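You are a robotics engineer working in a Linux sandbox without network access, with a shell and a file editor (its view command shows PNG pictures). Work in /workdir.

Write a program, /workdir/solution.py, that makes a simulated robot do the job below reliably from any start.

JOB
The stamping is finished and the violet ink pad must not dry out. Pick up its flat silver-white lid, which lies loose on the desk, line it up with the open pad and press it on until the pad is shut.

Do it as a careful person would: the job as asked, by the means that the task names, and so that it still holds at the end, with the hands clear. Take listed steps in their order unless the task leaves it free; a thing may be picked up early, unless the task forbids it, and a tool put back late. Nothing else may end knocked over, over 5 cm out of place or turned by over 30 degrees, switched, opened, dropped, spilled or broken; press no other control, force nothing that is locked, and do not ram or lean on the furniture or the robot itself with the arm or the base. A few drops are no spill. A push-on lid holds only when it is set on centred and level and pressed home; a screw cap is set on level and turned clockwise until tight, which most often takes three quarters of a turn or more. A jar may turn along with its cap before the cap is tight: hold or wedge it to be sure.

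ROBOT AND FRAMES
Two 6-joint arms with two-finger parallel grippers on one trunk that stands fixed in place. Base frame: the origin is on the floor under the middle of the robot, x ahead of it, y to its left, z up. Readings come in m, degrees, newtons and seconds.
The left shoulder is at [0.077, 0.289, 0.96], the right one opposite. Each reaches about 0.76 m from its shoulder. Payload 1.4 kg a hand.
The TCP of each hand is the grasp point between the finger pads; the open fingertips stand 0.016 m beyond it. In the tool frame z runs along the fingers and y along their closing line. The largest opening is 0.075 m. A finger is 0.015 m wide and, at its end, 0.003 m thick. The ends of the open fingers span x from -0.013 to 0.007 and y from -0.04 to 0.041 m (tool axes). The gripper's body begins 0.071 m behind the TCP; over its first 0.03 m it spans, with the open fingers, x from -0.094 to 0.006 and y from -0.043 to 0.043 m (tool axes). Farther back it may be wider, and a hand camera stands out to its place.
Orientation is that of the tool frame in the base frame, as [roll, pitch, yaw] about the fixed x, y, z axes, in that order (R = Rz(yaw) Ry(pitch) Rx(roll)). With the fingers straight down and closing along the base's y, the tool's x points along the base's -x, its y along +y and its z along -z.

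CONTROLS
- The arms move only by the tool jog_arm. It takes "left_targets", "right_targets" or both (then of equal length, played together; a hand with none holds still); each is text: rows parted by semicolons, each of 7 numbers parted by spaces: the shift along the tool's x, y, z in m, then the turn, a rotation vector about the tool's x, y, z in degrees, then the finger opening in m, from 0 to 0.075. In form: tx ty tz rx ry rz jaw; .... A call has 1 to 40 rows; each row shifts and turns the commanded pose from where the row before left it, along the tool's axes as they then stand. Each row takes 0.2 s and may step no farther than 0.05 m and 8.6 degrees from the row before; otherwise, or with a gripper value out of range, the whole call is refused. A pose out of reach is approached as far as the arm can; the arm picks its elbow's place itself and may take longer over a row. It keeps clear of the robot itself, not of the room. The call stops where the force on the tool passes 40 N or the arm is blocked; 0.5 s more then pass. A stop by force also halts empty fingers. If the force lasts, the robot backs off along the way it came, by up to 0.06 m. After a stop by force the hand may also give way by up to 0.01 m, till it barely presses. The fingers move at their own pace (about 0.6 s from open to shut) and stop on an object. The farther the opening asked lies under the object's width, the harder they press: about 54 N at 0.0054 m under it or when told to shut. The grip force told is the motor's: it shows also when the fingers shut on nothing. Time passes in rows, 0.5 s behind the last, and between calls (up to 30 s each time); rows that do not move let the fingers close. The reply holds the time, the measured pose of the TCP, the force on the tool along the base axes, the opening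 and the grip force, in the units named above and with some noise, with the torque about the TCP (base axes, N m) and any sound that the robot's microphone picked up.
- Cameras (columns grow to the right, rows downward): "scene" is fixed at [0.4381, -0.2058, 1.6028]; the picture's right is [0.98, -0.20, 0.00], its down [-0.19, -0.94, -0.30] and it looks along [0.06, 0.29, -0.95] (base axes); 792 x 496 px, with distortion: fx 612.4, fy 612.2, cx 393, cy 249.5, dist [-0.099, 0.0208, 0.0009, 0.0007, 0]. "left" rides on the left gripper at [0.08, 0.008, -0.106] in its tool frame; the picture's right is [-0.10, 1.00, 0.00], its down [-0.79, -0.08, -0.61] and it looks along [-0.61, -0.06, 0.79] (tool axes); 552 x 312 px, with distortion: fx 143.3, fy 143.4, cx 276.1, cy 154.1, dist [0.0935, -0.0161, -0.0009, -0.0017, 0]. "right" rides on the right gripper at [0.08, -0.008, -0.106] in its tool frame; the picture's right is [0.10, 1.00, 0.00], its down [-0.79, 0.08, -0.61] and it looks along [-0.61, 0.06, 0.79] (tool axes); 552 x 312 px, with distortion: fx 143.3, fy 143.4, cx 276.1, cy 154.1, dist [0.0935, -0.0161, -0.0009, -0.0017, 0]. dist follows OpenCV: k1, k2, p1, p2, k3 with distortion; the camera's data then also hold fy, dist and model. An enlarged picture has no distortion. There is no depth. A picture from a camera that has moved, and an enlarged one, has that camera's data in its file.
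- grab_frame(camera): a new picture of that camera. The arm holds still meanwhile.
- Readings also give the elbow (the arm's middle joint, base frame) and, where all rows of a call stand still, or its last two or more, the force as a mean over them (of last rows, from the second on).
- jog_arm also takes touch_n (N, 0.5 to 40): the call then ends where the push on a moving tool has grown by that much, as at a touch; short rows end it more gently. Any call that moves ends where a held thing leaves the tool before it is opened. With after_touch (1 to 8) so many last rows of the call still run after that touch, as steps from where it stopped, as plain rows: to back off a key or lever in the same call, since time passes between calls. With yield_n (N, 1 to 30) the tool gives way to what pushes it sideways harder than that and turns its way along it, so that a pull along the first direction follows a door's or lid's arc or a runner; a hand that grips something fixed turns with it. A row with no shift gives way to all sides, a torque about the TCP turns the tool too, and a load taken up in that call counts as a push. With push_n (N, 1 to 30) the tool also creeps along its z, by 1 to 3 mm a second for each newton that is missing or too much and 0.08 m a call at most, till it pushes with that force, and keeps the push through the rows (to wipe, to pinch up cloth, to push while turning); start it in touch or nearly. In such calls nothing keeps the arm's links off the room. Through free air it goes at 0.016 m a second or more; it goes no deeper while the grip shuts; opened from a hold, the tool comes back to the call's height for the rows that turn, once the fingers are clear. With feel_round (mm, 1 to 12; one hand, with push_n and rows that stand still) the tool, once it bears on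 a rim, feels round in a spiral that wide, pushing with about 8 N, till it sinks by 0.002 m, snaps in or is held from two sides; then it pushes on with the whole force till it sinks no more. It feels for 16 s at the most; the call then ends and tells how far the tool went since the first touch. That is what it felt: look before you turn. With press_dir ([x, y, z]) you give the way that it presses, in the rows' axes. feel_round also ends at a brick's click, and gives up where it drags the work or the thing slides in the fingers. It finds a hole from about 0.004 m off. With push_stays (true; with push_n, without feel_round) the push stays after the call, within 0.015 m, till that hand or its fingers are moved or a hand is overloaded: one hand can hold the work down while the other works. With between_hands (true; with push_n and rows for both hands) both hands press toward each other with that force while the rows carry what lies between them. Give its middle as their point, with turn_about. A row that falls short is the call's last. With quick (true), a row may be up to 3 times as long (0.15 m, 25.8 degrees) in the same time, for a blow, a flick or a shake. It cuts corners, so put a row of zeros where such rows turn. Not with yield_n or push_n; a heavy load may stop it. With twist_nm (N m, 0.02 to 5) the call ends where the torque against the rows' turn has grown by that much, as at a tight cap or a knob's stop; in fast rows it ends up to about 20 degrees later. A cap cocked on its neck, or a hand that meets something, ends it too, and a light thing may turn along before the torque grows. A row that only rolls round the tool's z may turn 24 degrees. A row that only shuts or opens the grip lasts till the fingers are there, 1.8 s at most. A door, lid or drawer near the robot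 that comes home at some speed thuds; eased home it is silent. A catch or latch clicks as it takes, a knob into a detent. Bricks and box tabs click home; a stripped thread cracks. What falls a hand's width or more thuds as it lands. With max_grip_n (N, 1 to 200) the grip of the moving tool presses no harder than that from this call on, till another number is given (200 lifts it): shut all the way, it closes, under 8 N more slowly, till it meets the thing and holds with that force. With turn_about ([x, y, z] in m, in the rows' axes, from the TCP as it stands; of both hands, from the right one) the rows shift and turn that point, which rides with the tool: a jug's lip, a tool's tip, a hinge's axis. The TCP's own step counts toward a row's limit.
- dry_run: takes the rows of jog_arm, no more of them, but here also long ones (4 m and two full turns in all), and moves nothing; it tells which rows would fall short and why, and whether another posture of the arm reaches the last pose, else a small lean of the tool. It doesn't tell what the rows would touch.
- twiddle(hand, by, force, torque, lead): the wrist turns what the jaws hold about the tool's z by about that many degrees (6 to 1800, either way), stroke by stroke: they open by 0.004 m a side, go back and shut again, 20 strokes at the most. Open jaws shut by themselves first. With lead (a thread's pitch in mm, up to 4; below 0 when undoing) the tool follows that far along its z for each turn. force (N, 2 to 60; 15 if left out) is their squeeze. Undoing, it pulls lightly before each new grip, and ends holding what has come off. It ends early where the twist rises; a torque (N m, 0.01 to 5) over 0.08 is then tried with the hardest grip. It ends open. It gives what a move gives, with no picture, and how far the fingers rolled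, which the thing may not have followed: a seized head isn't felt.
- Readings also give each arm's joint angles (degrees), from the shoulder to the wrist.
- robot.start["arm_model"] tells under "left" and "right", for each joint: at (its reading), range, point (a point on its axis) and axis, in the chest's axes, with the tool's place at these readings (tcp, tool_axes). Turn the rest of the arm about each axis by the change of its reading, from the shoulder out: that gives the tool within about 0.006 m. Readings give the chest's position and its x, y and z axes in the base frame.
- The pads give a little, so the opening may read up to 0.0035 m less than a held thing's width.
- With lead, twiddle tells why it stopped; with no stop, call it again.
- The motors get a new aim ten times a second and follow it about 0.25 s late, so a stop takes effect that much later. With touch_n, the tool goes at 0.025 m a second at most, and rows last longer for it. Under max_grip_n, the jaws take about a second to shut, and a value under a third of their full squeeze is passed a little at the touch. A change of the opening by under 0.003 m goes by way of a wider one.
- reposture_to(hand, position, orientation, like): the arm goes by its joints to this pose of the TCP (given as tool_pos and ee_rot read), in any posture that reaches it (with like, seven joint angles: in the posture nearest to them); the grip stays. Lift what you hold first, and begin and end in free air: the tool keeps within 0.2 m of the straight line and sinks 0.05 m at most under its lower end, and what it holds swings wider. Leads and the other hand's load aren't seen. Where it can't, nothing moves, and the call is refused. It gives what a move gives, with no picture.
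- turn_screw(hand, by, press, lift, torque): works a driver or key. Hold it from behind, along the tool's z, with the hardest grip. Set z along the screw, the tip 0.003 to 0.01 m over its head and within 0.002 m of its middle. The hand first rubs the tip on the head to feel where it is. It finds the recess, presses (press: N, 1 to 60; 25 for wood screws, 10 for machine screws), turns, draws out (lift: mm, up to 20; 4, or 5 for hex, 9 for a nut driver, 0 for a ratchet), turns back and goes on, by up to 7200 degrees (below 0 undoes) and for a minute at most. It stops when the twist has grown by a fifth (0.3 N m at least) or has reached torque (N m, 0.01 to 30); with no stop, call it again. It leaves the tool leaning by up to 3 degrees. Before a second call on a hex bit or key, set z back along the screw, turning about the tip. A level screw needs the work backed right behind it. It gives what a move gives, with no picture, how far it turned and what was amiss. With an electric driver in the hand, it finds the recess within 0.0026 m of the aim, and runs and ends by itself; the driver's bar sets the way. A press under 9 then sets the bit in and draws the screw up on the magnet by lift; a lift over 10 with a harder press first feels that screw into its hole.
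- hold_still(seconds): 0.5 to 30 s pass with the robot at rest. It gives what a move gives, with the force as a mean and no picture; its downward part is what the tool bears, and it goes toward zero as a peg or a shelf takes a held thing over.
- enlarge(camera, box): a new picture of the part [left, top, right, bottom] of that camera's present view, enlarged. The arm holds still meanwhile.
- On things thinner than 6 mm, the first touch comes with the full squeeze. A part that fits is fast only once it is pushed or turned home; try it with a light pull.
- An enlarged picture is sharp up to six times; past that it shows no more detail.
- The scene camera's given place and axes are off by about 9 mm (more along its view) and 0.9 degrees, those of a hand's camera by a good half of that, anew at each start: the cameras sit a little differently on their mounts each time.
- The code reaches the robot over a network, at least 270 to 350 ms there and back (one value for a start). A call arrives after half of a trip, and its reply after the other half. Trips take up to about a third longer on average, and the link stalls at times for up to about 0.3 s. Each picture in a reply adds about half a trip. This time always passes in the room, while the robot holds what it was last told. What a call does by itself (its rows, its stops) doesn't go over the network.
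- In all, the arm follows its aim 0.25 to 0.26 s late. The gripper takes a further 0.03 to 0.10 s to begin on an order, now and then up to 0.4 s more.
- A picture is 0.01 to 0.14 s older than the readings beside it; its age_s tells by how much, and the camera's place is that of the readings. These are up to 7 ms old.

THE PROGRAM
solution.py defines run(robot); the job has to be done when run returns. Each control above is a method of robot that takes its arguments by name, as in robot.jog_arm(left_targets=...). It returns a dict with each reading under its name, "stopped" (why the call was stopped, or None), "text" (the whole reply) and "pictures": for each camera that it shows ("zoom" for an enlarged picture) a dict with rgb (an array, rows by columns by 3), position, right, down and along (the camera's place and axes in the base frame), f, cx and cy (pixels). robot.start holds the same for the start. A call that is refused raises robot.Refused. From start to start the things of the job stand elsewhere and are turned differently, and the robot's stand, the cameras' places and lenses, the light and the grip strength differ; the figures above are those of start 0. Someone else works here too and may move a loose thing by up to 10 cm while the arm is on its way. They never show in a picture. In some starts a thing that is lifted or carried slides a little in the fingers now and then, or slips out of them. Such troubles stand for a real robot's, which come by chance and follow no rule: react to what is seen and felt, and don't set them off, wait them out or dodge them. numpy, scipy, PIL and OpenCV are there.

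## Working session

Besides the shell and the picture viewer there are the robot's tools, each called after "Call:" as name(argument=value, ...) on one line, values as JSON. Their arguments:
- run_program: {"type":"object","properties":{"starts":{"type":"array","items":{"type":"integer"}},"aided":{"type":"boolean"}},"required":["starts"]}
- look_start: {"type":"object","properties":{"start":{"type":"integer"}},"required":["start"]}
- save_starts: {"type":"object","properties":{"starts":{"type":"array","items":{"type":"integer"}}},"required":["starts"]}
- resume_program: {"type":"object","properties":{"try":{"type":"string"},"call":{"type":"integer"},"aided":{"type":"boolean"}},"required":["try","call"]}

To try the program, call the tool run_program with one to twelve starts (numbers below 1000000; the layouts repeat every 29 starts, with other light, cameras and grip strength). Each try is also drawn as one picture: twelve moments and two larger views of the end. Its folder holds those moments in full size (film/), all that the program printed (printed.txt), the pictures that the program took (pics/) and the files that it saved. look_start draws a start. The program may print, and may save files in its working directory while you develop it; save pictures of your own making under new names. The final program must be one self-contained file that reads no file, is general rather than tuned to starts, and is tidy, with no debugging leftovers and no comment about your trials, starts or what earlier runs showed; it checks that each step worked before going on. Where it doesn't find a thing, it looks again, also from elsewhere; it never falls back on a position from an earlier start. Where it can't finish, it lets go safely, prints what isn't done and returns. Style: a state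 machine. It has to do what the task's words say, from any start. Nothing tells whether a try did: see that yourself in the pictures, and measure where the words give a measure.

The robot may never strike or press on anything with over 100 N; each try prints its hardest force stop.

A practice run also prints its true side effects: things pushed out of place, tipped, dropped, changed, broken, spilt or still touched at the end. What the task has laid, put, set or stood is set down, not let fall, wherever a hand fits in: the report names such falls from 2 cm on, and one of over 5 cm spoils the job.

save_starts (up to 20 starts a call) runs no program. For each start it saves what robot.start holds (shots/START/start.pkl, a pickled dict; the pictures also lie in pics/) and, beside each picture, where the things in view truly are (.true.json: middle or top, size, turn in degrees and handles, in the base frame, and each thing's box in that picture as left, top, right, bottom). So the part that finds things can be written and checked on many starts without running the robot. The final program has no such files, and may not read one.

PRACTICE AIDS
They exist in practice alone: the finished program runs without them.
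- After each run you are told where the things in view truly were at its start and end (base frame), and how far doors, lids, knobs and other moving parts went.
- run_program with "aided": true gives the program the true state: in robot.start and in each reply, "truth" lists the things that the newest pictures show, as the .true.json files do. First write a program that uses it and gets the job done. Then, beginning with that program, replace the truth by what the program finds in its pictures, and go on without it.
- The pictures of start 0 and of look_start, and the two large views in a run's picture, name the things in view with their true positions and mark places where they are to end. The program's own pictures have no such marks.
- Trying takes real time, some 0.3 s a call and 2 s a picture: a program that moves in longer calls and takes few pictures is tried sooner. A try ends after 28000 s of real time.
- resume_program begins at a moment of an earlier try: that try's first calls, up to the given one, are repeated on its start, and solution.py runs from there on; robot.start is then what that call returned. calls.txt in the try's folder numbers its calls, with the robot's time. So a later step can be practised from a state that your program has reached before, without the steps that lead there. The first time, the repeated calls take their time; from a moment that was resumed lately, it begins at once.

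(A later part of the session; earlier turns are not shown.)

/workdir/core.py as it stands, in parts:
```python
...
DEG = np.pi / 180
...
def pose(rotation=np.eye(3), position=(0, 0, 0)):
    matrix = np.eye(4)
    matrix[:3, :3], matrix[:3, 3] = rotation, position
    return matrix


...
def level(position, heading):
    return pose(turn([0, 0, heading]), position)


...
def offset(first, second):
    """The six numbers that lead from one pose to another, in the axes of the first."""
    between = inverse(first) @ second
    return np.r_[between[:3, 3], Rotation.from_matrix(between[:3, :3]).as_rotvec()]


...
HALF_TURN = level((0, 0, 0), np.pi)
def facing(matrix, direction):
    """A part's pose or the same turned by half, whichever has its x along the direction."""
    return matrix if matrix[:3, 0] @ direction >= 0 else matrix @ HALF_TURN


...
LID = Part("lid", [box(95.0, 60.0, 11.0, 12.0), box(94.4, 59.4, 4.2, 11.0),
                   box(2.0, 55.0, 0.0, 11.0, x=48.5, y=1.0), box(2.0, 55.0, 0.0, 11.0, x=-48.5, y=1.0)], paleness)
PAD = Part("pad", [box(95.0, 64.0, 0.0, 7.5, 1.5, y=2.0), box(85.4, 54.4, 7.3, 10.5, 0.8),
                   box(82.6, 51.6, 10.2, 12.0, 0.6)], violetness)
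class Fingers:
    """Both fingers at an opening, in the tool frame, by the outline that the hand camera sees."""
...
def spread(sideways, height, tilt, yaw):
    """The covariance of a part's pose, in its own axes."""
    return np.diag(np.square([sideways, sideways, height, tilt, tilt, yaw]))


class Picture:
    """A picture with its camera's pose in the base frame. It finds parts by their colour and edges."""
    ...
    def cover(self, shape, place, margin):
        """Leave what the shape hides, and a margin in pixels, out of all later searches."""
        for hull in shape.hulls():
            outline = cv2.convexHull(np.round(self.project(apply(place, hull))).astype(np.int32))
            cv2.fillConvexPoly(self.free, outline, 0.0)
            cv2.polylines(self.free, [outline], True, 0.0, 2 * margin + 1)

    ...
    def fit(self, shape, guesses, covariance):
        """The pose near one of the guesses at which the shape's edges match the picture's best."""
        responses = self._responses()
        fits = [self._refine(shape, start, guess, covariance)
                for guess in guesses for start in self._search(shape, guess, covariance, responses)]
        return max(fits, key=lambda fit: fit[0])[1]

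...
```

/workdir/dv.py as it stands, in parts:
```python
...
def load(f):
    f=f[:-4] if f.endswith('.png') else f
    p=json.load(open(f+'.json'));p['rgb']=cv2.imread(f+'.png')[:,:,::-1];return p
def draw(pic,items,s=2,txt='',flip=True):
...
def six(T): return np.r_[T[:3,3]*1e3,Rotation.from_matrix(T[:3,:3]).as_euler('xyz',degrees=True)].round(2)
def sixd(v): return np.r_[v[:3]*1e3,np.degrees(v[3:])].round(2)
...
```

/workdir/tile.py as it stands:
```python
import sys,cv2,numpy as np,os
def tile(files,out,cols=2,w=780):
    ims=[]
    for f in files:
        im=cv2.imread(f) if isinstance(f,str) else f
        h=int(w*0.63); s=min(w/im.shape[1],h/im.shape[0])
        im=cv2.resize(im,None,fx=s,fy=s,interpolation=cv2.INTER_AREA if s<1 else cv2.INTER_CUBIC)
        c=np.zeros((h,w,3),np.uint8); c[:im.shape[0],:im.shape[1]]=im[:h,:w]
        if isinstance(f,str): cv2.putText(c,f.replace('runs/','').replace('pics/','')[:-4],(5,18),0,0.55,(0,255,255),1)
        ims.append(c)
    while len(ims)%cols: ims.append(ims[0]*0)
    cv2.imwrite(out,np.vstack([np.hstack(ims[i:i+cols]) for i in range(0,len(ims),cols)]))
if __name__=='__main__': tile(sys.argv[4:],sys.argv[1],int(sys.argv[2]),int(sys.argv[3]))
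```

View /workdir/start0/pics/000_scene.png

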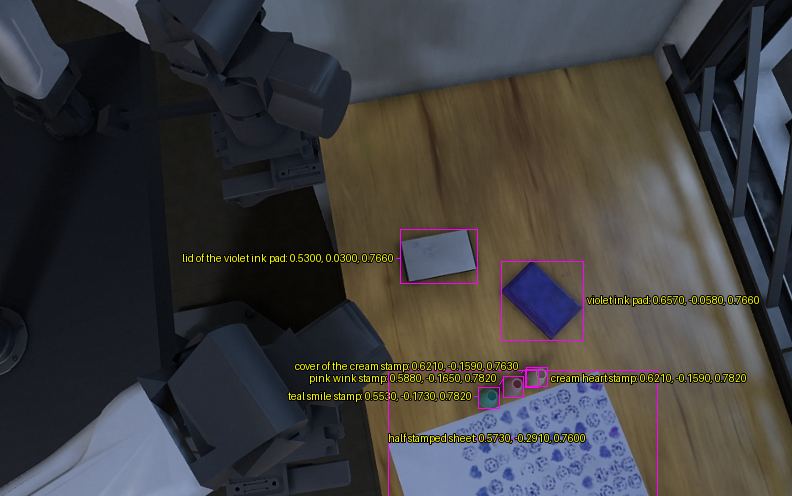

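```bash
cd /workdir && cat > t8.py <<'E'
from dv import *
for s in (8,26,39):
    start,log=pickle.load(open(f'runs/006_start{s}/log.pkl','rb'))
    for i,e in enumerate(log):
        if e[0]=='pic': print(s,i,e[1],e[2],e[3]['rgb'].shape,round(e[3]['f']),None if e[5] is None else six(e[5]),e[6],[t['name'][:8] for t in e[4] or []])
E
python3 t8.py; python3 - <<'E'
import json
print(json.dumps(json.load(open('/workdir/shots/3/pics/000_scene.true.json')),indent=0)[:3000].replace('\n',' '))
E
```

```text
8 3 scene lid (498, 792, 3) 2528 None None ['violet i', 'half sta', 'lid of t', 'teal smi', 'cover of', 'pink win', 'cover of']
8 4 scene pad (498, 792, 3) 2602 None None ['violet i', 'half sta', 'lid of t', 'teal smi', 'cover of', 'pink win', 'cover of']
8 7 left lid (315, 552, 3) 413 [ 469.2   78.7  825.3 -179.3   12.7 -179.9] 0.075 ['violet i', 'lid of t', 'teal smi', 'pink win', 'cover of', 'cover of', 'cream he', 'cover of', 'half sta']
8 10 left lid (315, 552, 3) 412 [ 472.3   79.6  820.6 -179.2   30.6 -179.5] 0.075 ['violet i', 'lid of t', 'teal smi', 'pink win', 'cover of', 'cover of', 'cream he', 'cover of', 'half sta']
8 13 left lid (315, 552, 3) 367 [474.2  83.8 831.5 179.6  35.8 145. ] 0.075 ['violet i', 'lid of t', 'teal smi', 'pink win', 'cover of', 'cover of', 'cream he', 'cover of', 'half sta']
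8 16 left lid (315, 552, 3) 532 [479.9  88.2 821.4 179.   30.3  99.6] 0.075 ['violet i', 'lid of t', 'pink win', 'teal smi', 'cover of', 'cover of', 'cream he', 'cover of', 'half sta']
8 19 left pad (315, 552, 3) 378 [ 402.9  -51.6  826.5 -179.3   12.5 -179.9] 0.075 ['violet i', 'teal smi', 'cover of', 'lid of t', 'pink win', 'cover of', 'cream he', 'cover of', 'half sta']
8 22 left pad (315, 552, 3) 376 [ 406.4  -50.9  822.2 -179.    30.4 -179.6] 0.075 ['violet i', 'teal smi', 'cover of', 'lid of t', 'pink win', 'cover of', 'cream he', 'cover of', 'half sta']
8 25 left pad (315, 552, 3) 392 [406.4 -45.9 829.3 179.9  36.3 145.1] 0.075 ['violet i', 'teal smi', 'cover of', 'lid of t', 'pink win', 'cover of', 'cream he', 'cover of', 'half sta']
8 28 left pad (315, 552, 3) 399 [414.7 -40.3 821.  178.9  30.3  99.6] 0.075 ['violet i', 'teal smi', 'cover of', 'lid of t', 'pink win', 'cover of', 'cream he', 'cover of', 'half sta']
8 32 left fingers (315, 552, 3) 648 [446.9  51.  892.6 179.6  29.2 179.3] 0.075 ['violet i', 'lid of t', 'teal smi', 'pink win', 'cover of', 'cover of', 'cream he', 'cover of', 'half sta']
8 35 left fingers (315, 552, 3) 648 [447.   50.8 892.8 179.6  29.2 179.4] 0.06 ['violet i', 'lid of t', 'teal smi', 'pink win', 'cover of', 'cover of', 'cream he', 'cover of', 'half sta']
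8 38 left fingers (315, 552, 3) 676 [447.1  50.6 893.  179.7  29.3 179.4] 0.03 ['violet i', 'lid of t', 'teal smi', 'pink win', 'cover of', 'cover of', 'cream he', 'cover of', 'half sta']
8 42 right lid (315, 552, 3) 412 [472.   80.4 821.8 179.2  29.9 179.6] 0.075 ['violet i', 'lid of t', 'teal smi', 'pink win', 'cover of', 'cover of', 'cream he', 'cover of', 'half sta']
8 45 right lid (315, 552, 3) 363 [ 474.6   76.8  833.   179.8   35.9 -145.6] 0.075 ['violet i', 'lid of t', 'teal smi', 'pink win', 'cover of', 'cover of', 'cream he', 'cover of', 'half sta']
8 48 right lid (315, 552, 3) 532 [ 479.5   71.2  821.2 -179.3   30.2 -100.1] 0.075 ['violet i', 'lid of t', 'pink win', 'teal smi', 'cover of', 'cover of', 'cream he', 'cover of', 'half sta']
8 51 right pad (315, 552, 3) 372 [ 402.9  -45.9  826.3  179.3   12.4 -179.9] 0.075 ['violet i', 'teal smi', 'cover of', 'pink win', 'lid of t', 'cover of', 'cream he', 'cover of', 'half sta']
8 54 right pad (315, 552, 3) 378 [403.3 -49.  820.9 179.5  29.9 179.8] 0.075 ['violet i', 'teal smi', 'cover of', 'pink win', 'cover of', 'lid of t', 'cream he', 'cover of', 'half sta']
8 57 right pad (315, 552, 3) 443 [ 406.4  -54.1  830.5 -179.8   35.7 -145.3] 0.075 ['violet i', 'teal smi', 'cover of', 'pink win', 'cover of', 'lid of t', 'cream he', 'cover of', 'half sta']
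8 60 right pad (315, 552, 3) 415 [ 411.9  -58.4  820.9 -179.2   29.8  -99.8] 0.075 ['violet i', 'teal smi', 'cover of', 'pink win', 'cover of', 'lid of t', 'cream he', 'cover of', 'half sta']
8 64 right fingers (315, 552, 3) 639 [452.   47.6 903.5 179.1  30.1 179.7] 0.075 ['violet i', 'lid of t', 'teal smi', 'pink win', 'cover of', 'cover of', 'cream he', 'cover of', 'half sta']
8 67 right fingers (315, 552, 3) 657 [452.   47.9 901.8 179.6  30.1 179.7] 0.06 ['violet i', 'lid of t', 'teal smi', 'pink win', 'cover of', 'cover of', 'cream he', 'cover of', 'half sta']
8 70 right fingers (315, 552, 3) 676 [451.2  47.7 901.7 179.7  30.  179.8] 0.03 ['violet i', 'lid of t', 'teal smi', 'pink win', 'cover of', 'cover of', 'cream he', 'cover of', 'half sta']
8 75 left track (315, 552, 3) 439 [ 466.6   81.1  821.2  179.7   25.4 -179.7] 0.0747 ['violet i', 'lid of t', 'teal smi', 'pink win', 'cover of', 'cover of', 'cream he', 'cover of', 'half sta']
8 77 left track (315, 552, 3) 452 [ 463.1   83.2  817.3  178.9   25.  -179.1] 0.0747 ['violet i', 'lid of t', 'teal smi', 'pink win', 'cover of', 'cover of', 'cream he', 'cover of', 'half sta']
8 79 left track (315, 552, 3) 469 [ 459.2   83.4  815.1  179.2   23.9 -178.3] 0.0747 ['violet i', 'lid of t', 'teal smi', 'pink win', 'cover of', 'cover of', 'cream he', 'cover of', 'half sta']
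8 81 left track (315, 552, 3) 472 [ 458.5   82.9  810.3  179.1   23.2 -178.5] 0.0747 ['violet i', 'lid of t', 'teal smi', 'pink win', 'cover of', 'cover of', 'cream he', 'cover of', 'half sta']
8 83 left track (315, 552, 3) 455 [ 462.4   79.   812.7 -179.7   23.5 -179.2] 0.0747 ['violet i', 'lid of t', 'teal smi', 'pink win', 'cover of', 'cover of', 'cream he', 'cover of', 'half sta']
8 85 left track (315, 552, 3) 445 [ 467.    76.3  815.1 -179.    24.4 -179.6] 0.0747 ['violet i', 'lid of t', 'teal smi', 'pink win', 'cover of', 'cover of', 'cream he', 'cover of', 'half sta']
8 87 left track (315, 552, 3) 428 [ 471.1   74.   818.5 -178.    24.9 -179.5] 0.0747 ['violet i', 'lid of t', 'teal smi', 'pink win', 'cover of', 'cover of', 'cream he', 'cover of', 'half sta']
8 89 left track (315, 552, 3) 406 [ 477.1   74.7  821.3 -177.8   25.8 -179.9] 0.0747 ['violet i', 'lid of t', 'pink win', 'teal smi', 'cover of', 'cover of', 'cream he', 'cover of', 'half sta']
8 91 left track (315, 552, 3) 400 [ 477.5   73.3  822.2 -178.2   26.2  179.4] 0.0747 ['violet i', 'lid of t', 'pink win', 'teal smi', 'cover of', 'cover of', 'cream he', 'cover of', 'half sta']
8 93 left track (315, 552, 3) 408 [ 475.5   76.9  820.6 -179.4   26.   178.5] 0.0747 ['violet i', 'lid of t', 'pink win', 'teal smi', 'cover of', 'cover of', 'cream he', 'cover of', 'half sta']
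8 95 left track (315, 552, 3) 412 [474.4  78.3 820.4 179.8  26.2 178.6] 0.0747 ['violet i', 'lid of t', 'pink win', 'teal smi', 'cover of', 'cover of', 'cream he', 'cover of', 'half sta']
8 97 left track (315, 552, 3) 421 [470.7  78.5 821.3 179.4  25.8 178.8] 0.0747 ['violet i', 'lid of t', 'teal smi', 'pink win', 'cover of', 'cover of', 'cream he', 'cover of', 'half sta']
8 99 left track (315, 552, 3) 435 [466.3  78.1 821.5 178.9  25.4 178.8] 0.0747 ['violet i', 'lid of t', 'teal smi', 'pink win', 'cover of', 'cover of', 'cream he', 'cover of', 'half sta']
8 101 left track (315, 552, 3) 446 [464.4  81.8 820.  178.3  25.1 180. ] 0.0747 ['violet i', 'lid of t', 'teal smi', 'pink win', 'cover of', 'cover of', 'cream he', 'cover of', 'half sta']
8 103 left track (315, 552, 3) 461 [ 461.6   87.7  817.7  177.2   24.6 -179.3] 0.0747 ['violet i', 'lid of t', 'teal smi', 'pink win', 'cover of', 'cover of', 'cream he', 'cover of', 'half sta']
8 105 left track (315, 552, 3) 465 [ 459.7   90.9  817.1  176.8   23.9 -179.6] 0.0747 ['violet i', 'lid of t', 'teal smi', 'pink win', 'cover of', 'cover of', 'cream he', 'cover of', 'half sta']
8 107 left track (315, 552, 3) 453 [462.6  89.7 819.2 177.6  23.8 179.9] 0.0747 ['violet i', 'lid of t', 'teal smi', 'pink win', 'cover of', 'cover of', 'cream he', 'cover of', 'half sta']
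8 109 left track (315, 552, 3) 438 [466.6  86.3 820.5 178.3  24.7 179.5] 0.0747 ['violet i', 'lid of t', 'teal smi', 'pink win', 'cover of', 'cover of', 'cream he', 'cover of', 'half sta']
8 111 left track (315, 552, 3) 422 [471.8  83.5 822.  179.1  25.4 179.4] 0.0747 ['violet i', 'lid of t', 'teal smi', 'pink win', 'cover of', 'cover of', 'cream he', 'cover of', 'half sta']
8 113 left track (315, 552, 3) 418 [ 473.6   83.1  822.  -179.4   25.1  179.6] 0.0747 ['violet i', 'lid of t', 'teal smi', 'pink win', 'cover of', 'cover of', 'cream he', 'cover of', 'half sta']
8 115 left track (315, 552, 3) 406 [ 476.3   77.9  823.5 -178.3   25.8  179.4] 0.0747 ['violet i', 'lid of t', 'pink win', 'teal smi', 'cover of', 'cover of', 'cream he', 'cover of', 'half sta']
8 117 left track (315, 552, 3) 400 [ 478.    77.1  823.7 -178.1   26.3  179.6] 0.0747 ['violet i', 'lid of t', 'pink win', 'teal smi', 'cover of', 'cover of', 'cream he', 'cover of', 'half sta']
8 119 left track (315, 552, 3) 398 [ 479.5   76.6  823.9 -178.2   26.9  179.9] 0.0747 ['violet i', 'lid of t', 'pink win', 'teal smi', 'cover of', 'cover of', 'cream he', 'cover of', 'half sta']
8 121 left track (315, 552, 3) 407 [ 477.6   77.1  822.3 -178.7   26.9 -179.5] 0.0747 ['violet i', 'lid of t', 'pink win', 'teal smi', 'cover of', 'cover of', 'cream he', 'cover of', 'half sta']
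8 123 left track (315, 552, 3) 422 [ 473.3   78.1  821.5 -179.3   26.2 -179.6] 0.0747 ['violet i', 'lid of t', 'teal smi', 'pink win', 'cover of', 'cover of', 'cream he', 'cover of', 'half sta']
8 125 left track (315, 552, 3) 435 [ 469.6   78.5  819.1 -179.9   26.  -179.3] 0.0747 ['violet i', 'lid of t', 'teal smi', 'pink win', 'cover of', 'cover of', 'cream he', 'cover of', 'half sta']
8 127 left track (315, 552, 3) 439 [ 468.2   79.8  818.8  178.9   26.3 -179.2] 0.0747 ['violet i', 'lid of t', 'teal smi', 'pink win', 'cover of', 'cover of', 'cream he', 'cover of', 'half sta']
8 129 left track (315, 552, 3) 438 [ 468.    81.7  818.5  178.6   26.  -179.6] 0.0747 ['violet i', 'lid of t', 'teal smi', 'pink win', 'cover of', 'cover of', 'cream he', 'cover of', 'half sta']
8 131 left track (315, 552, 3) 442 [465.9  81.7 818.4 178.6  25.3 179.7] 0.0747 ['violet i', 'lid of t', 'teal smi', 'pink win', 'cover of', 'cover of', 'cream he', 'cover of', 'half sta']
8 133 left track (315, 552, 3) 445 [464.2  81.6 818.5 178.8  24.7 179. ] 0.0747 ['violet i', 'lid of t', 'teal smi', 'pink win', 'cover of', 'cover of', 'cream he', 'cover of', 'half sta']
26 3 scene lid (498, 792, 3) 2334 None None ['violet i', 'lid of t', 'half sta']
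26 4 scene pad (498, 792, 3) 2312 None None ['violet i', 'lid of t', 'half sta']
26 7 left lid (315, 552, 3) 410 [ 521.   129.8  825.7 -179.7   12.2  179.9] 0.075 ['violet i', 'lid of t', 'teal smi', 'pink win', 'cover of', 'cover of', 'cream he', 'cover of', 'half sta']
26 10 left lid (315, 552, 3) 410 [ 524.   128.8  822.7 -179.1   30.6 -179.5] 0.075 ['violet i', 'lid of t', 'teal smi', 'pink win', 'cover of', 'cover of', 'cream he', 'cover of', 'half sta']
26 13 left lid (315, 552, 3) 372 [524.2 134.6 830.7 179.7  35.6 145.2] 0.075 ['violet i', 'lid of t', 'pink win', 'teal smi', 'cover of', 'cover of', 'cream he', 'cover of', 'half sta']
26 16 left lid (315, 552, 3) 532 [530.6 138.6 821.4 179.3  30.1  99.8] 0.075 ['violet i', 'lid of t', 'pink win', 'teal smi', 'cover of', 'cream he', 'cover of', 'cover of', 'half sta']
26 19 left pad (315, 552, 3) 390 [ 441.6   22.   824.7 -179.3   12.5  179.9] 0.075 ['violet i', 'lid of t', 'teal smi', 'cover of', 'pink win', 'cover of', 'cream he', 'cover of', 'half sta']
26 22 left pad (315, 552, 3) 618 [ 444.5   20.7  822.  -179.    30.7 -179.6] 0.075 ['violet i', 'lid of t', 'teal smi', 'cover of', 'pink win', 'cover of', 'cream he', 'cover of', 'half sta']
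26 25 left pad (315, 552, 3) 645 [443.8  27.2 828.7 179.8  35.6 144.9] 0.075 ['violet i', 'lid of t', 'teal smi', 'cover of', 'pink win', 'cover of', 'cream he', 'cover of', 'half sta']
26 28 left pad (315, 552, 3) 605 [451.9  31.3 821.7 179.2  30.2  99.7] 0.075 ['violet i', 'lid of t', 'teal smi', 'cover of', 'pink win', 'cover of', 'cream he', 'cover of', 'half sta']
26 32 left fingers (315, 552, 3) 639 [448.9  52.6 894.7 179.9  29.7 179.6] 0.075 ['violet i', 'lid of t', 'teal smi', 'cover of', 'pink win', 'cover of', 'cream he', 'cover of', 'half sta']
26 35 left fingers (315, 552, 3) 657 [449.2  52.3 895.6 179.8  29.8 179.9] 0.06 ['violet i', 'lid of t', 'teal smi', 'cover of', 'pink win', 'cover of', 'cream he', 'cover of', 'half sta']
26 38 left fingers (315, 552, 3) 676 [449.2  52.2 895.8 179.9  29.8 179.9] 0.03 ['violet i', 'lid of t', 'teal smi', 'cover of', 'pink win', 'cover of', 'cream he', 'cover of', 'half sta']
26 42 right pad (315, 552, 3) 416 [517.6 -13.9 821.5 179.2  30.4 179.8] 0.075 ['violet i', 'teal smi', 'cover of', 'pink win', 'cover of', 'cream he', 'cover of', 'lid of t', 'half sta']
26 45 right pad (315, 552, 3) 354 [ 520.5  -17.6  834.4 -179.4   36.1 -144.9] 0.075 ['violet i', 'teal smi', 'cover of', 'pink win', 'cover of', 'cream he', 'cover of', 'lid of t', 'half sta']
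26 48 right pad (315, 552, 3) 463 [ 525.8  -23.1  822.8 -179.1   29.9  -99.9] 0.075 ['violet i', 'teal smi', 'cover of', 'pink win', 'cover of', 'cream he', 'cover of', 'lid of t', 'half sta']
26 52 right fingers (315, 552, 3) 639 [449.2  49.1 903.6 179.5  30.2 179.9] 0.075 ['violet i', 'lid of t', 'teal smi', 'cover of', 'pink win', 'cover of', 'cream he', 'cover of', 'half sta']
26 55 right fingers (315, 552, 3) 648 [ 449.3   48.8  903.7  179.6   30.2 -180. ] 0.06 ['violet i', 'lid of t', 'teal smi', 'cover of', 'pink win', 'cover of', 'cream he', 'cover of', 'half sta']
26 58 right fingers (315, 552, 3) 676 [450.4  49.2 904.2 179.6  30.2 179.9] 0.03 ['violet i', 'lid of t', 'teal smi', 'cover of', 'pink win', 'cover of', 'cream he', 'cover of', 'half sta']
26 63 left track (315, 552, 3) 435 [ 518.1  130.9  821.5  179.4   25.3 -179.7] 0.0748 ['violet i', 'lid of t', 'teal smi', 'pink win', 'cover of', 'cover of', 'cream he', 'cover of', 'half sta']
26 65 left track (315, 552, 3) 446 [ 516.5  131.1  819.3  179.3   25.  -178.9] 0.0748 ['violet i', 'lid of t', 'teal smi', 'pink win', 'cover of', 'cover of', 'cream he', 'cover of', 'half sta']
26 67 left track (315, 552, 3) 472 [ 507.7  130.   812.9  179.1   23.3 -178.4] 0.0748 ['violet i', 'lid of t', 'teal smi', 'pink win', 'cover of', 'cover of', 'cream he', 'cover of', 'half sta']
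26 69 left track (315, 552, 3) 472 [ 508.1  130.3  812.4  179.7   23.1 -178.4] 0.0748 ['violet i', 'lid of t', 'teal smi', 'pink win', 'cover of', 'cover of', 'cream he', 'cover of', 'half sta']
26 71 left track (315, 552, 3) 463 [ 510.3  126.9  812.5 -179.4   23.3 -178.8] 0.0748 ['violet i', 'lid of t', 'teal smi', 'pink win', 'cover of', 'cover of', 'cream he', 'cover of', 'half sta']
26 73 left track (315, 552, 3) 441 [ 517.8  124.1  817.2 -178.8   24.7 -179.4] 0.0748 ['violet i', 'lid of t', 'teal smi', 'pink win', 'cover of', 'cover of', 'cream he', 'cover of', 'half sta']
26 75 left track (315, 552, 3) 428 [ 521.4  123.2  819.7 -177.9   25.  -179.6] 0.0748 ['violet i', 'lid of t', 'teal smi', 'pink win', 'cover of', 'cover of', 'cream he', 'cover of', 'half sta']
26 77 left track (315, 552, 3) 412 [ 526.2  126.   821.9 -178.1   25.8  180. ] 0.0748 ['violet i', 'lid of t', 'teal smi', 'pink win', 'cover of', 'cover of', 'cream he', 'cover of', 'half sta']
26 79 left track (315, 552, 3) 400 [ 529.1  125.   822.2 -178.4   26.7  179.4] 0.0748 ['violet i', 'lid of t', 'pink win', 'teal smi', 'cover of', 'cover of', 'cream he', 'cover of', 'half sta']
< truncated lines 82-85 >
...mi', 'pink win', 'cover of', 'cover of', 'cream he', 'cover of', 'half sta']
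26 89 left track (315, 552, 3) 445 [ 514.6  131.6  819.7  178.4   24.8 -179.8] 0.0748 ['violet i', 'lid of t', 'teal smi', 'pink win', 'cover of', 'cover of', 'cream he', 'cover of', 'half sta']
26 91 left track (315, 552, 3) 465 [ 510.8  136.2  815.8  177.3   24.3 -179.2] 0.0748 ['violet i', 'lid of t', 'teal smi', 'pink win', 'cover of', 'cover of', 'cream he', 'cover of', 'half sta']
26 93 left track (315, 552, 3) 468 [ 508.9  139.4  816.7  177.2   23.4 -179.2] 0.0748 ['violet i', 'lid of t', 'teal smi', 'pink win', 'cover of', 'cover of', 'cream he', 'cover of', 'half sta']
26 95 left track (315, 552, 3) 456 [ 511.5  137.6  817.3  177.7   23.8 -179.9] 0.0748 ['violet i', 'lid of t', 'teal smi', 'pink win', 'cover of', 'cover of', 'cream he', 'cover of', 'half sta']
26 97 left track (315, 552, 3) 445 [515.4 135.  819.5 178.7  24.2 179.7] 0.0748 ['violet i', 'lid of t', 'teal smi', 'pink win', 'cover of', 'cover of', 'cream he', 'cover of', 'half sta']
26 99 left track (315, 552, 3) 431 [519.6 134.1 820.1 179.1  24.8 179.3] 0.0748 ['violet i', 'lid of t', 'teal smi', 'pink win', 'cover of', 'cover of', 'cream he', 'cover of', 'half sta']
26 101 left track (315, 552, 3) 416 [ 525.4  134.   821.8 -179.7   25.7  179.3] 0.0748 ['violet i', 'lid of t', 'pink win', 'teal smi', 'cover of', 'cover of', 'cream he', 'cover of', 'half sta']
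26 103 left track (315, 552, 3) 412 [ 525.6  131.   822.  -178.9   25.6  178.9] 0.0748 ['violet i', 'lid of t', 'pink win', 'teal smi', 'cover of', 'cover of', 'cream he', 'cover of', 'half sta']
26 105 left track (315, 552, 3) 403 [ 528.   129.2  822.6 -178.6   26.3  179. ] 0.0748 ['violet i', 'lid of t', 'pink win', 'teal smi', 'cover of', 'cover of', 'cream he', 'cover of', 'half sta']
26 107 left track (315, 552, 3) 400 [ 529.3  128.9  821.9 -178.7   27.1  179.5] 0.0748 ['violet i', 'lid of t', 'pink win', 'teal smi', 'cover of', 'cover of', 'cream he', 'cover of', 'half sta']
26 109 left track (315, 552, 3) 409 [ 527.5  129.2  821.3 -179.2   27.  -179.7] 0.0748 ['violet i', 'lid of t', 'pink win', 'teal smi', 'cover of', 'cover of', 'cream he', 'cover of', 'half sta']
26 111 left track (315, 552, 3) 419 [ 524.2  128.6  822.6 -179.5   26.9 -179.5] 0.0748 ['violet i', 'lid of t', 'teal smi', 'pink win', 'cover of', 'cover of', 'cream he', 'cover of', 'half sta']
26 113 left track (315, 552, 3) 436 [ 519.2  127.6  821.   179.9   26.  -179.6] 0.0748 ['violet i', 'lid of t', 'teal smi', 'pink win', 'cover of', 'cover of', 'cream he', 'cover of', 'half sta']
26 115 left track (315, 552, 3) 435 [ 518.8  129.4  820.7  178.9   26.3 -179.2] 0.0748 ['violet i', 'lid of t', 'teal smi', 'pink win', 'cover of', 'cover of', 'cream he', 'cover of', 'half sta']
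26 117 left track (315, 552, 3) 435 [ 517.8  130.2  821.1  178.5   25.9 -179.6] 0.0748 ['violet i', 'lid of t', 'teal smi', 'pink win', 'cover of', 'cover of', 'cream he', 'cover of', 'half sta']
26 119 left track (315, 552, 3) 439 [516.9 129.8 822.5 178.5  25.5 179.6] 0.0748 ['violet i', 'lid of t', 'teal smi', 'pink win', 'cover of', 'cover of', 'cream he', 'cover of', 'half sta']
26 121 left track (315, 552, 3) 443 [516.  129.7 822.1 179.1  24.9 179.1] 0.0748 ['violet i', 'lid of t', 'teal smi', 'pink win', 'cover of', 'cover of', 'cream he', 'cover of', 'half sta']
39 3 scene lid (498, 792, 3) 2429 None None ['violet i', 'half sta', 'lid of t', 'teal smi', 'cover of', 'pink win', 'cover of']
39 4 scene pad (498, 792, 3) 2478 None None ['violet i', 'half sta', 'lid of t', 'teal smi', 'cover of', 'pink win', 'cover of']
39 7 left lid (315, 552, 3) 410 [ 470.1   80.4  824.5 -179.5   12.3  180. ] 0.075 ['violet i', 'lid of t', 'teal smi', 'pink win', 'cover of', 'cover of', 'cream he', 'cover of', 'half sta']
39 10 left lid (315, 552, 3) 416 [ 471.8   79.3  819.4 -179.2   30.3 -179.5] 0.075 ['violet i', 'lid of t', 'teal smi', 'pink win', 'cover of', 'cover of', 'cream he', 'cover of', 'half sta']
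39 13 left lid (315, 552, 3) 372 [473.5  84.5 829.  179.7  35.5 144.9] 0.075 ['violet i', 'lid of t', 'teal smi', 'pink win', 'cover of', 'cover of', 'cream he', 'cover of', 'half sta']
39 16 left lid (315, 552, 3) 532 [479.2  89.6 820.5 179.3  29.9  99.7] 0.075 ['violet i', 'lid of t', 'pink win', 'teal smi', 'cover of', 'cover of', 'cream he', 'cover of', 'half sta']
39 19 left pad (315, 552, 3) 397 [ 526.2  -32.8  824.5 -179.5   30.6  180. ] 0.075 ['violet i', 'pink win', 'cream he', 'cover of', 'teal smi', 'cover of', 'cover of', 'lid of t', 'half sta']
39 22 left pad (315, 552, 3) 361 [528.3 -29.7 836.5 179.9  36.2 145.1] 0.075 ['violet i', 'pink win', 'cream he', 'teal smi', 'cover of', 'cover of', 'cover of', 'lid of t', 'half sta']
39 25 left pad (315, 552, 3) 516 [534.  -24.  823.4 179.   30.1  99.6] 0.075 ['violet i', 'pink win', 'cream he', 'cover of', 'cover of', 'teal smi', 'cover of', 'lid of t', 'half sta']
39 29 left fingers (315, 552, 3) 639 [453.1  49.9 895.9 180.   30.2 179.9] 0.075 ['violet i', 'lid of t', 'teal smi', 'pink win', 'cover of', 'cover of', 'cream he', 'cover of', 'half sta']
39 32 left fingers (315, 552, 3) 648 [452.5  50.3 895.7 179.9  30.1 179.8] 0.06 ['violet i', 'lid of t', 'teal smi', 'pink win', 'cover of', 'cover of', 'cream he', 'cover of', 'half sta']
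39 35 left fingers (315, 552, 3) 676 [451.4  50.8 895.5 179.7  29.9 179.7] 0.03 ['violet i', 'lid of t', 'teal smi', 'pink win', 'cover of', 'cover of', 'cream he', 'cover of', 'half sta']
39 39 right lid (315, 552, 3) 404 [471.7  82.6 824.4 178.9  30.2 179.6] 0.075 ['violet i', 'lid of t', 'teal smi', 'pink win', 'cover of', 'cover of', 'cream he', 'cover of', 'half sta']
39 42 right lid (315, 552, 3) 356 [ 474.3   76.2  834.1  179.7   36.  -145.6] 0.075 ['violet i', 'lid of t', 'teal smi', 'pink win', 'cover of', 'cover of', 'cream he', 'cover of', 'half sta']
39 45 right lid (315, 552, 3) 522 [ 480.4   71.9  823.1 -179.2   30.5  -99.9] 0.075 ['violet i', 'lid of t', 'pink win', 'teal smi', 'cover of', 'cover of', 'cream he', 'cover of', 'half sta']
39 48 right pad (315, 552, 3) 420 [ 526.2  -28.9  822.1  179.2   30.6 -179.9] 0.075 ['violet i', 'pink win', 'cream he', 'cover of', 'teal smi', 'cover of', 'cover of', 'lid of t', 'half sta']
39 51 right pad (315, 552, 3) 352 [ 529.   -34.9  834.5 -179.9   36.3 -145.3] 0.075 ['violet i', 'pink win', 'cream he', 'teal smi', 'cover of', 'cover of', 'cover of', 'lid of t', 'half sta']
39 54 right pad (315, 552, 3) 491 [ 535.   -41.3  823.7 -179.    30.3  -99.8] 0.075 ['violet i', 'pink win', 'cream he', 'cover of', 'teal smi', 'cover of', 'cover of', 'lid of t', 'half sta']
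39 58 right fingers (315, 552, 3) 630 [450.2  48.8 904.4 179.2  30.2 179.9] 0.075 ['violet i', 'lid of t', 'teal smi', 'pink win', 'cover of', 'cover of', 'cream he', 'cover of', 'half sta']
39 61 right fingers (315, 552, 3) 648 [450.1  49.  903.9 179.3  30.  179.7] 0.06 ['violet i', 'lid of t', 'teal smi', 'pink win', 'cover of', 'cover of', 'cream he', 'cover of', 'half sta']
39 64 right fingers (315, 552, 3) 676 [450.1  49.3 904.1 179.2  30.1 179.7] 0.03 ['violet i', 'lid of t', 'teal smi', 'pink win', 'cover of', 'cover of', 'cream he', 'cover of', 'half sta']
39 69 left track (315, 552, 3) 436 [ 467.4   82.1  822.9  179.6   25.3 -179.9] 0.075 ['violet i', 'lid of t', 'teal smi', 'pink win', 'cover of', 'cover of', 'cream he', 'cover of', 'half sta']
39 71 left track (315, 552, 3) 449 [ 463.8   83.3  818.   178.7   24.6 -178.8] 0.075 ['violet i', 'lid of t', 'teal smi', 'pink win', 'cover of', 'cover of', 'cream he', 'cover of', 'half sta']
39 73 left track (315, 552, 3) 477 [ 457.    82.6  813.7  178.9   23.6 -178.2] 0.075 ['violet i', 'lid of t', 'teal smi', 'pink win', 'cover of', 'cover of', 'cream he', 'cover of', 'half sta']
39 75 left track (315, 552, 3) 468 [ 457.5   81.3  813.1  179.4   23.4 -178.7] 0.075 ['violet i', 'lid of t', 'teal smi', 'pink win', 'cover of', 'cover of', 'cream he', 'cover of', 'half sta']
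39 77 left track (315, 552, 3) 455 [ 461.6   77.7  813.  -179.7   23.8 -179.1] 0.075 ['violet i', 'lid of t', 'teal smi', 'pink win', 'cover of', 'cover of', 'cream he', 'cover of', 'half sta']
39 79 left track (315, 552, 3) 438 [ 467.6   73.8  817.1 -178.6   24.7 -179.4] 0.075 ['violet i', 'lid of t', 'teal smi', 'pink win', 'cover of', 'cover of', 'cream he', 'cover of', 'half sta']
39 81 left track (315, 552, 3) 422 [ 472.    71.3  820.3 -177.6   25.2 -179.4] 0.075 ['violet i', 'lid of t', 'teal smi', 'pink win', 'cover of', 'cover of', 'cream he', 'cover of', 'half sta']
39 83 left track (315, 552, 3) 409 [ 476.1   75.5  821.4 -177.9   25.6 -179.9] 0.075 ['violet i', 'lid of t', 'teal smi', 'pink win', 'cover of', 'cover of', 'cream he', 'cover of', 'half sta']
39 85 left track (315, 552, 3) 394 [ 478.8   74.3  822.7 -178.    26.5  179.7] 0.075 ['violet i', 'lid of t', 'pink win', 'teal smi', 'cover of', 'cover of', 'cream he', 'cover of', 'half sta']
39 87 left track (315, 552, 3) 400 [ 477.3   76.3  822.2 -179.4   26.7  178.8] 0.075 ['violet i', 'lid of t', 'pink win', 'teal smi', 'cover of', 'cover of', 'cream he', 'cover of', 'half sta']
39 89 left track (315, 552, 3) 409 [ 474.4   77.6  821.5 -179.9   26.5  178.6] 0.075 ['violet i', 'lid of t', 'teal smi', 'pink win', 'cover of', 'cover of', 'cream he', 'cover of', 'half sta']
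39 91 left track (315, 552, 3) 421 [470.2  79.4 820.7 179.5  25.7 178.5] 0.075 ['violet i', 'lid of t', 'teal smi', 'pink win', 'cover of', 'cover of', 'cream he', 'cover of', 'half sta']
39 93 left track (315, 552, 3) 435 [466.3  78.1 821.2 178.8  25.5 179.1] 0.075 ['violet i', 'lid of t', 'teal smi', 'pink win', 'cover of', 'cover of', 'cream he', 'cover of', 'half sta']
39 95 left track (315, 552, 3) 449 [462.4  82.3 818.5 178.4  24.9 180. ] 0.075 ['violet i', 'lid of t', 'teal smi', 'pink win', 'cover of', 'cover of', 'cream he', 'cover of', 'half sta']
39 97 left track (315, 552, 3) 456 [ 460.9   88.   816.5  177.2   24.7 -179.5] 0.075 ['violet i', 'lid of t', 'teal smi', 'pink win', 'cover of', 'cover of', 'cream he', 'cover of', 'half sta']
39 99 left track (315, 552, 3) 461 [ 461.1   90.4  816.1  177.3   24.3 -179.4] 0.075 ['violet i', 'lid of t', 'teal smi', 'pink win', 'cover of', 'cover of', 'cream he', 'cover of', 'half sta']
39 101 left track (315, 552, 3) 452 [ 461.7   88.9  817.6  177.6   24.3 -179.8] 0.075 ['violet i', 'lid of t', 'teal smi', 'pink win', 'cover of', 'cover of', 'cream he', 'cover of', 'half sta']
39 103 left track (315, 552, 3) 446 [465.   86.2 819.3 178.4  24.5 179.6] 0.075 ['violet i', 'lid of t', 'teal smi', 'pink win', 'cover of', 'cover of', 'cream he', 'cover of', 'half sta']
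39 105 left track (315, 552, 3) 428 [468.8  83.4 820.1 179.   25.  179.3] 0.075 ['violet i', 'lid of t', 'teal smi', 'pink win', 'cover of', 'cover of', 'cream he', 'cover of', 'half sta']
39 107 left track (315, 552, 3) 409 [ 474.4   81.6  823.7 -179.4   25.4  179.5] 0.075 ['violet i', 'lid of t', 'teal smi', 'pink win', 'cover of', 'cover of', 'cream he', 'cover of', 'half sta']
39 109 left track (315, 552, 3) 404 [ 476.4   76.8  824.8 -178.6   26.   179.1] 0.075 ['violet i', 'lid of t', 'pink win', 'teal smi', 'cover of', 'cover of', 'cream he', 'cover of', 'half sta']
39 111 left track (315, 552, 3) 395 [ 478.7   75.   825.2 -178.3   26.6  179.2] 0.075 ['violet i', 'lid of t', 'pink win', 'teal smi', 'cover of', 'cover of', 'cream he', 'cover of', 'half sta']
39 113 left track (315, 552, 3) 392 [ 479.3   75.7  823.4 -178.3   27.1  179.5] 0.075 ['violet i', 'lid of t', 'pink win', 'teal smi', 'cover of', 'cover of', 'cream he', 'cover of', 'half sta']
39 115 left track (315, 552, 3) 401 [ 478.1   76.7  823.  -178.9   27.2 -179.6] 0.075 ['violet i', 'lid of t', 'pink win', 'teal smi', 'cover of', 'cover of', 'cream he', 'cover of', 'half sta']
39 117 left track (315, 552, 3) 419 [ 473.    76.9  822.4 -179.    26.5 -179.4] 0.075 ['violet i', 'lid of t', 'teal smi', 'pink win', 'cover of', 'cover of', 'cream he', 'cover of', 'half sta']
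39 119 left track (315, 552, 3) 436 [ 468.6   77.   820.7  179.9   26.3 -179.2] 0.075 ['violet i', 'lid of t', 'teal smi', 'pink win', 'cover of', 'cover of', 'cream he', 'cover of', 'half sta']
39 121 left track (315, 552, 3) 432 [ 469.3   78.4  821.2  179.3   26.6 -179. ] 0.075 ['violet i', 'lid of t', 'teal smi', 'pink win', 'cover of', 'cover of', 'cream he', 'cover of', 'half sta']
39 123 left track (315, 552, 3) 436 [ 468.1   80.   820.8  178.9   26.3 -179.6] 0.075 ['violet i', 'lid of t', 'teal smi', 'pink win', 'cover of', 'cover of', 'cream he', 'cover of', 'half sta']
39 125 left track (315, 552, 3) 435 [466.8  80.7 821.3 178.6  25.7 179.6] 0.075 ['violet i', 'lid of t', 'teal smi', 'pink win', 'cover of', 'cover of', 'cream he', 'cover of', 'half sta']
39 127 left track (315, 552, 3) 439 [465.3  80.4 820.9 179.1  25.1 179.1] 0.075 ['violet i', 'lid of t', 'teal smi', 'pink win', 'cover of', 'cover of', 'cream he', 'cover of', 'half sta']
{ "time_s": 0.0, "things": [ { "name": "violet ink pad", "centre": [ 0.377, -0.003, 0.766 ], "size": [ 0.064, 0.095, 0.012 ], "yaw": -90.0, "tilt": 0, "foot_top_z": [ 0.76, 0.772 ], "box": [ 380, 240, 425, 293 ] }, { "name": "lid of the violet ink pad", "centre": [ 0.48, 0.08, 0.766 ], "size": [ 0.06, 0.099, 0.012 ], "yaw": -90.0, "tilt": 0, "foot_top_z": [ 0.76, 0.772 ], "box": [ 328, 204, 369, 257 ] }, { "name": "teal smile stamp", "centre": [ 0.503, -0.123, 0.782 ], "size": [ 0.026, 0.025, 0.04 ], "yaw": -90.0, "tilt": 0, "foot_top_z": [ 0.762, 0.802 ] }, { "name": "cover of the teal stamp", "centre": [ 0.503, -0.123, 0.763 ], "size": [ 0.026, 0.026, 0.006 ], "yaw": -90.0, "tilt": 0, "foot_top_z": [ 0.76, 0.766 ] }, { "name": "pink wink stamp", "centre": [ 0.538, -0.115, 0.782 ], "size": [ 0.026, 0.025, 0.04 ], "yaw": -50.0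, "tilt": 0, "foot_top_z": [ 0.762, 0.802 ], "box": [ 425, 170, 438, 185 ] }, { "name": "cover of the pink stamp", "centre": [ 0.538, -0.115, 0.763 ], "size": [ 0.026, 0.026, 0.006 ], "yaw": -50.0, "tilt": 0, "foot_top_z": [ 0.76, 0.766 ] }, { "name": "cream heart stamp", "centre": [ 0.571, -0.109, 0.782 ], "size": [ 0.026, 0.025, 0.04 ], "yaw": -100.0, "tilt": 0, "foot_top_z": [ 0.762, 0.802 ], "box": [ 418, 156, 430, 173 ] }, { "name": "half stamped sheet", "centre": [ 0.523, -0.241, 0.76 ], "corners": [ [ 0.684, -0.327, 0.76 ], [ 0.658, -0.119, 0.761 ], [ 0.363, -0.155, 0.76 ], [ 0.389, -0.364, 0.76 ] ], "top_z": 0.761, "own_corners": [ [ 0.363, -0.155, 0.76 ], [ 0.389, -0.364, 0.76 ], [ 0.684, -0.327, 0.76 ], [ 0.658, -0.119, 0.761 ] ], "lies_open": 1.0, "box": [ 415, 99, 554, 252 ] }, { "name": "cover of the cream stamp", "centre": [ 0.571, -0.109, 0.763 ], "size": [ 0.026, 0.026, 0.006 ], "yaw": -100.0, "tilt": 0, "foot_top_z": [ 0.76, 0.766 ] } ] }
```

```bash
cd /workdir && cat > t9.py <<'E'
from dv import *
def truthT(tr,n):
    t=[t for t in tr if t['name']==n]
    if not t: return None
    t=t[0]; return level(np.r_[t['centre'][:2],0.76],np.radians(t['yaw']+90))
out={'lid':[],'pad':[]}
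for s in (8,26,39):
    start,log=pickle.load(open(f'runs/006_start{s}/log.pkl','rb'))
    for i,e in enumerate(log):
        if e[0]=='pic' and e[1]!='scene' and e[2] in out:
            sh,n={'lid':(LID,'lid of the violet ink pad'),'pad':(PAD,'violet ink pad')}[e[2]]
            pic=Picture(e[3]);g=truthT(e[4],n)
            pic.cover(Fingers(e[6]),e[5],25)
            f=pic.fit(sh,[g,g@HALF_TURN],spread(0.012,0.008,3*DEG,3*DEG))
            print(s,i,e[1],e[2],sixd(offset(g,facing(f.pose,g[:3,0]))),f.pose[:3,0]@g[:3,0]>0,round(f.support,2),int(f.count))
            out[e[2]].append((s,i,pic,f.pose))
pickle.dump(out,open('mine/fits.pkl','wb'))
tile([draw(p,[(PAD,T)],txt=f'{s} {i}') for s,i,p,T in out['pad'][:12]],'mine/a.png',3,660)
E
python3 t9.py
```

```text
8 7 left lid [ 8.68 -8.07 -9.18 -0.96 -0.82 -2.17] True 0.82 194
8 10 left lid [11.84 -7.49 -4.51 -0.25 -1.23 -1.93] True 0.81 194
8 13 left lid [ 10.37 -12.25  -2.08  -0.36  -1.58  -1.73] True 0.82 242
8 16 left lid [  1.26 -15.55  -3.57  -1.05  -1.84  -1.79] True 0.72 216
8 19 left pad [-11.92   2.91  -8.14  -0.09   1.09  -2.01] True 0.63 294
8 22 left pad [-12.93   1.33  -2.93   1.15   1.65  -2.18] True 0.76 255
8 25 left pad [-14.56   6.86   0.05   0.     1.72  -1.45] True 0.67 275
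8 28 left pad [-8.32 13.05  0.01  0.82  1.01 -1.83] True 0.63 303
8 42 right lid [-10.69   6.14   5.7    2.38  -0.08  -1.82] True 0.78 192
8 45 right lid [-9.5  -0.8   5.59  2.28  0.5  -1.81] True 0.78 240
8 48 right lid [-4.01 -7.03  7.82  0.82  1.08 -1.64] True 0.82 203
8 51 right pad [ 7.11  0.27  6.44  0.75 -0.47 -2.73] True 0.67 287
8 54 right pad [11.48 -1.52  4.09 -0.58 -0.4  -2.3 ] True 0.69 261
8 57 right pad [ 7.39  4.94  4.69 -1.4  -1.51 -1.68] True 0.68 261
8 60 right pad [ 0.13  7.37  5.52 -0.38 -1.32 -1.77] True 0.64 279
26 7 left lid [ 2.08  2.85 -5.86 -1.29  1.21  3.67] True 0.86 187
26 10 left lid [ 4.42  1.26 -5.45 -2.27  0.66  3.08] True 0.82 194
26 13 left lid [ 2.69 -2.02 -4.2  -2.33  2.2   3.04] True 0.86 242
26 16 left lid [-1.16 -3.54 -2.32 -1.33  2.91  3.47] True 0.73 214
26 19 left pad [-6.64 -9.68 -6.21 -0.57 -1.13  4.23] True 0.89 167
26 22 left pad [-6.01 -7.87 -3.29  1.55 -1.33  3.77] True 0.84 254
26 25 left pad [-5.89 -4.55 -4.86  1.03 -2.23  4.15] True 0.86 236
26 28 left pad [-0.52 -4.15 -4.79 -0.37 -3.04  4.21] True 0.76 273
26 42 right pad [-6.04 -1.76 -4.11  0.55  0.12  0.66] True 0.68 275
26 45 right pad [-6.61 -2.87 -5.35  0.15 -0.19  0.37] True 0.67 260
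26 48 right pad [-2.08 -2.88 -3.26  2.36 -0.2  -0.12] False 0.61 306
39 7 left lid [ 2.21 -2.04  1.06  1.36 -0.77 -2.59] True 0.83 194
39 10 left lid [ 2.7  -1.59  1.32  2.2  -1.15 -1.78] True 0.8 194
39 13 left lid [ 4.01 -1.26  0.71  1.57 -1.29 -1.27] True 0.84 242
39 16 left lid [ 3.06 -3.35  0.98  1.04 -1.14 -1.96] True 0.73 200
39 19 left pad [ 1.01 -4.45  4.51  2.1  -1.73 -1.17] True 0.68 274
39 22 left pad [ 4.52 -4.49  2.78  2.37 -2.42 -0.13] True 0.65 260
39 25 left pad [ 2.75 -6.63  3.27  1.58 -1.68 -1.18] False 0.65 270
39 39 right lid [ 0.67 -3.26  1.32  0.66 -0.61  0.73] True 0.81 190
39 42 right lid [ 7.   -1.88  1.77  1.02 -0.53  0.69] True 0.83 240
39 45 right lid [ 9.99  2.78  3.01  0.5  -0.09  0.91] True 0.81 194
39 48 right pad [ 2.96 -7.87 -0.5   0.38 -1.68  1.14] True 0.77 274
39 51 right pad [ 6.47 -6.28  1.1   0.49 -0.97  0.98] True 0.7 281
39 54 right pad [10.48 -1.56  1.62  0.83 -0.61  1.04] True 0.7 284
```

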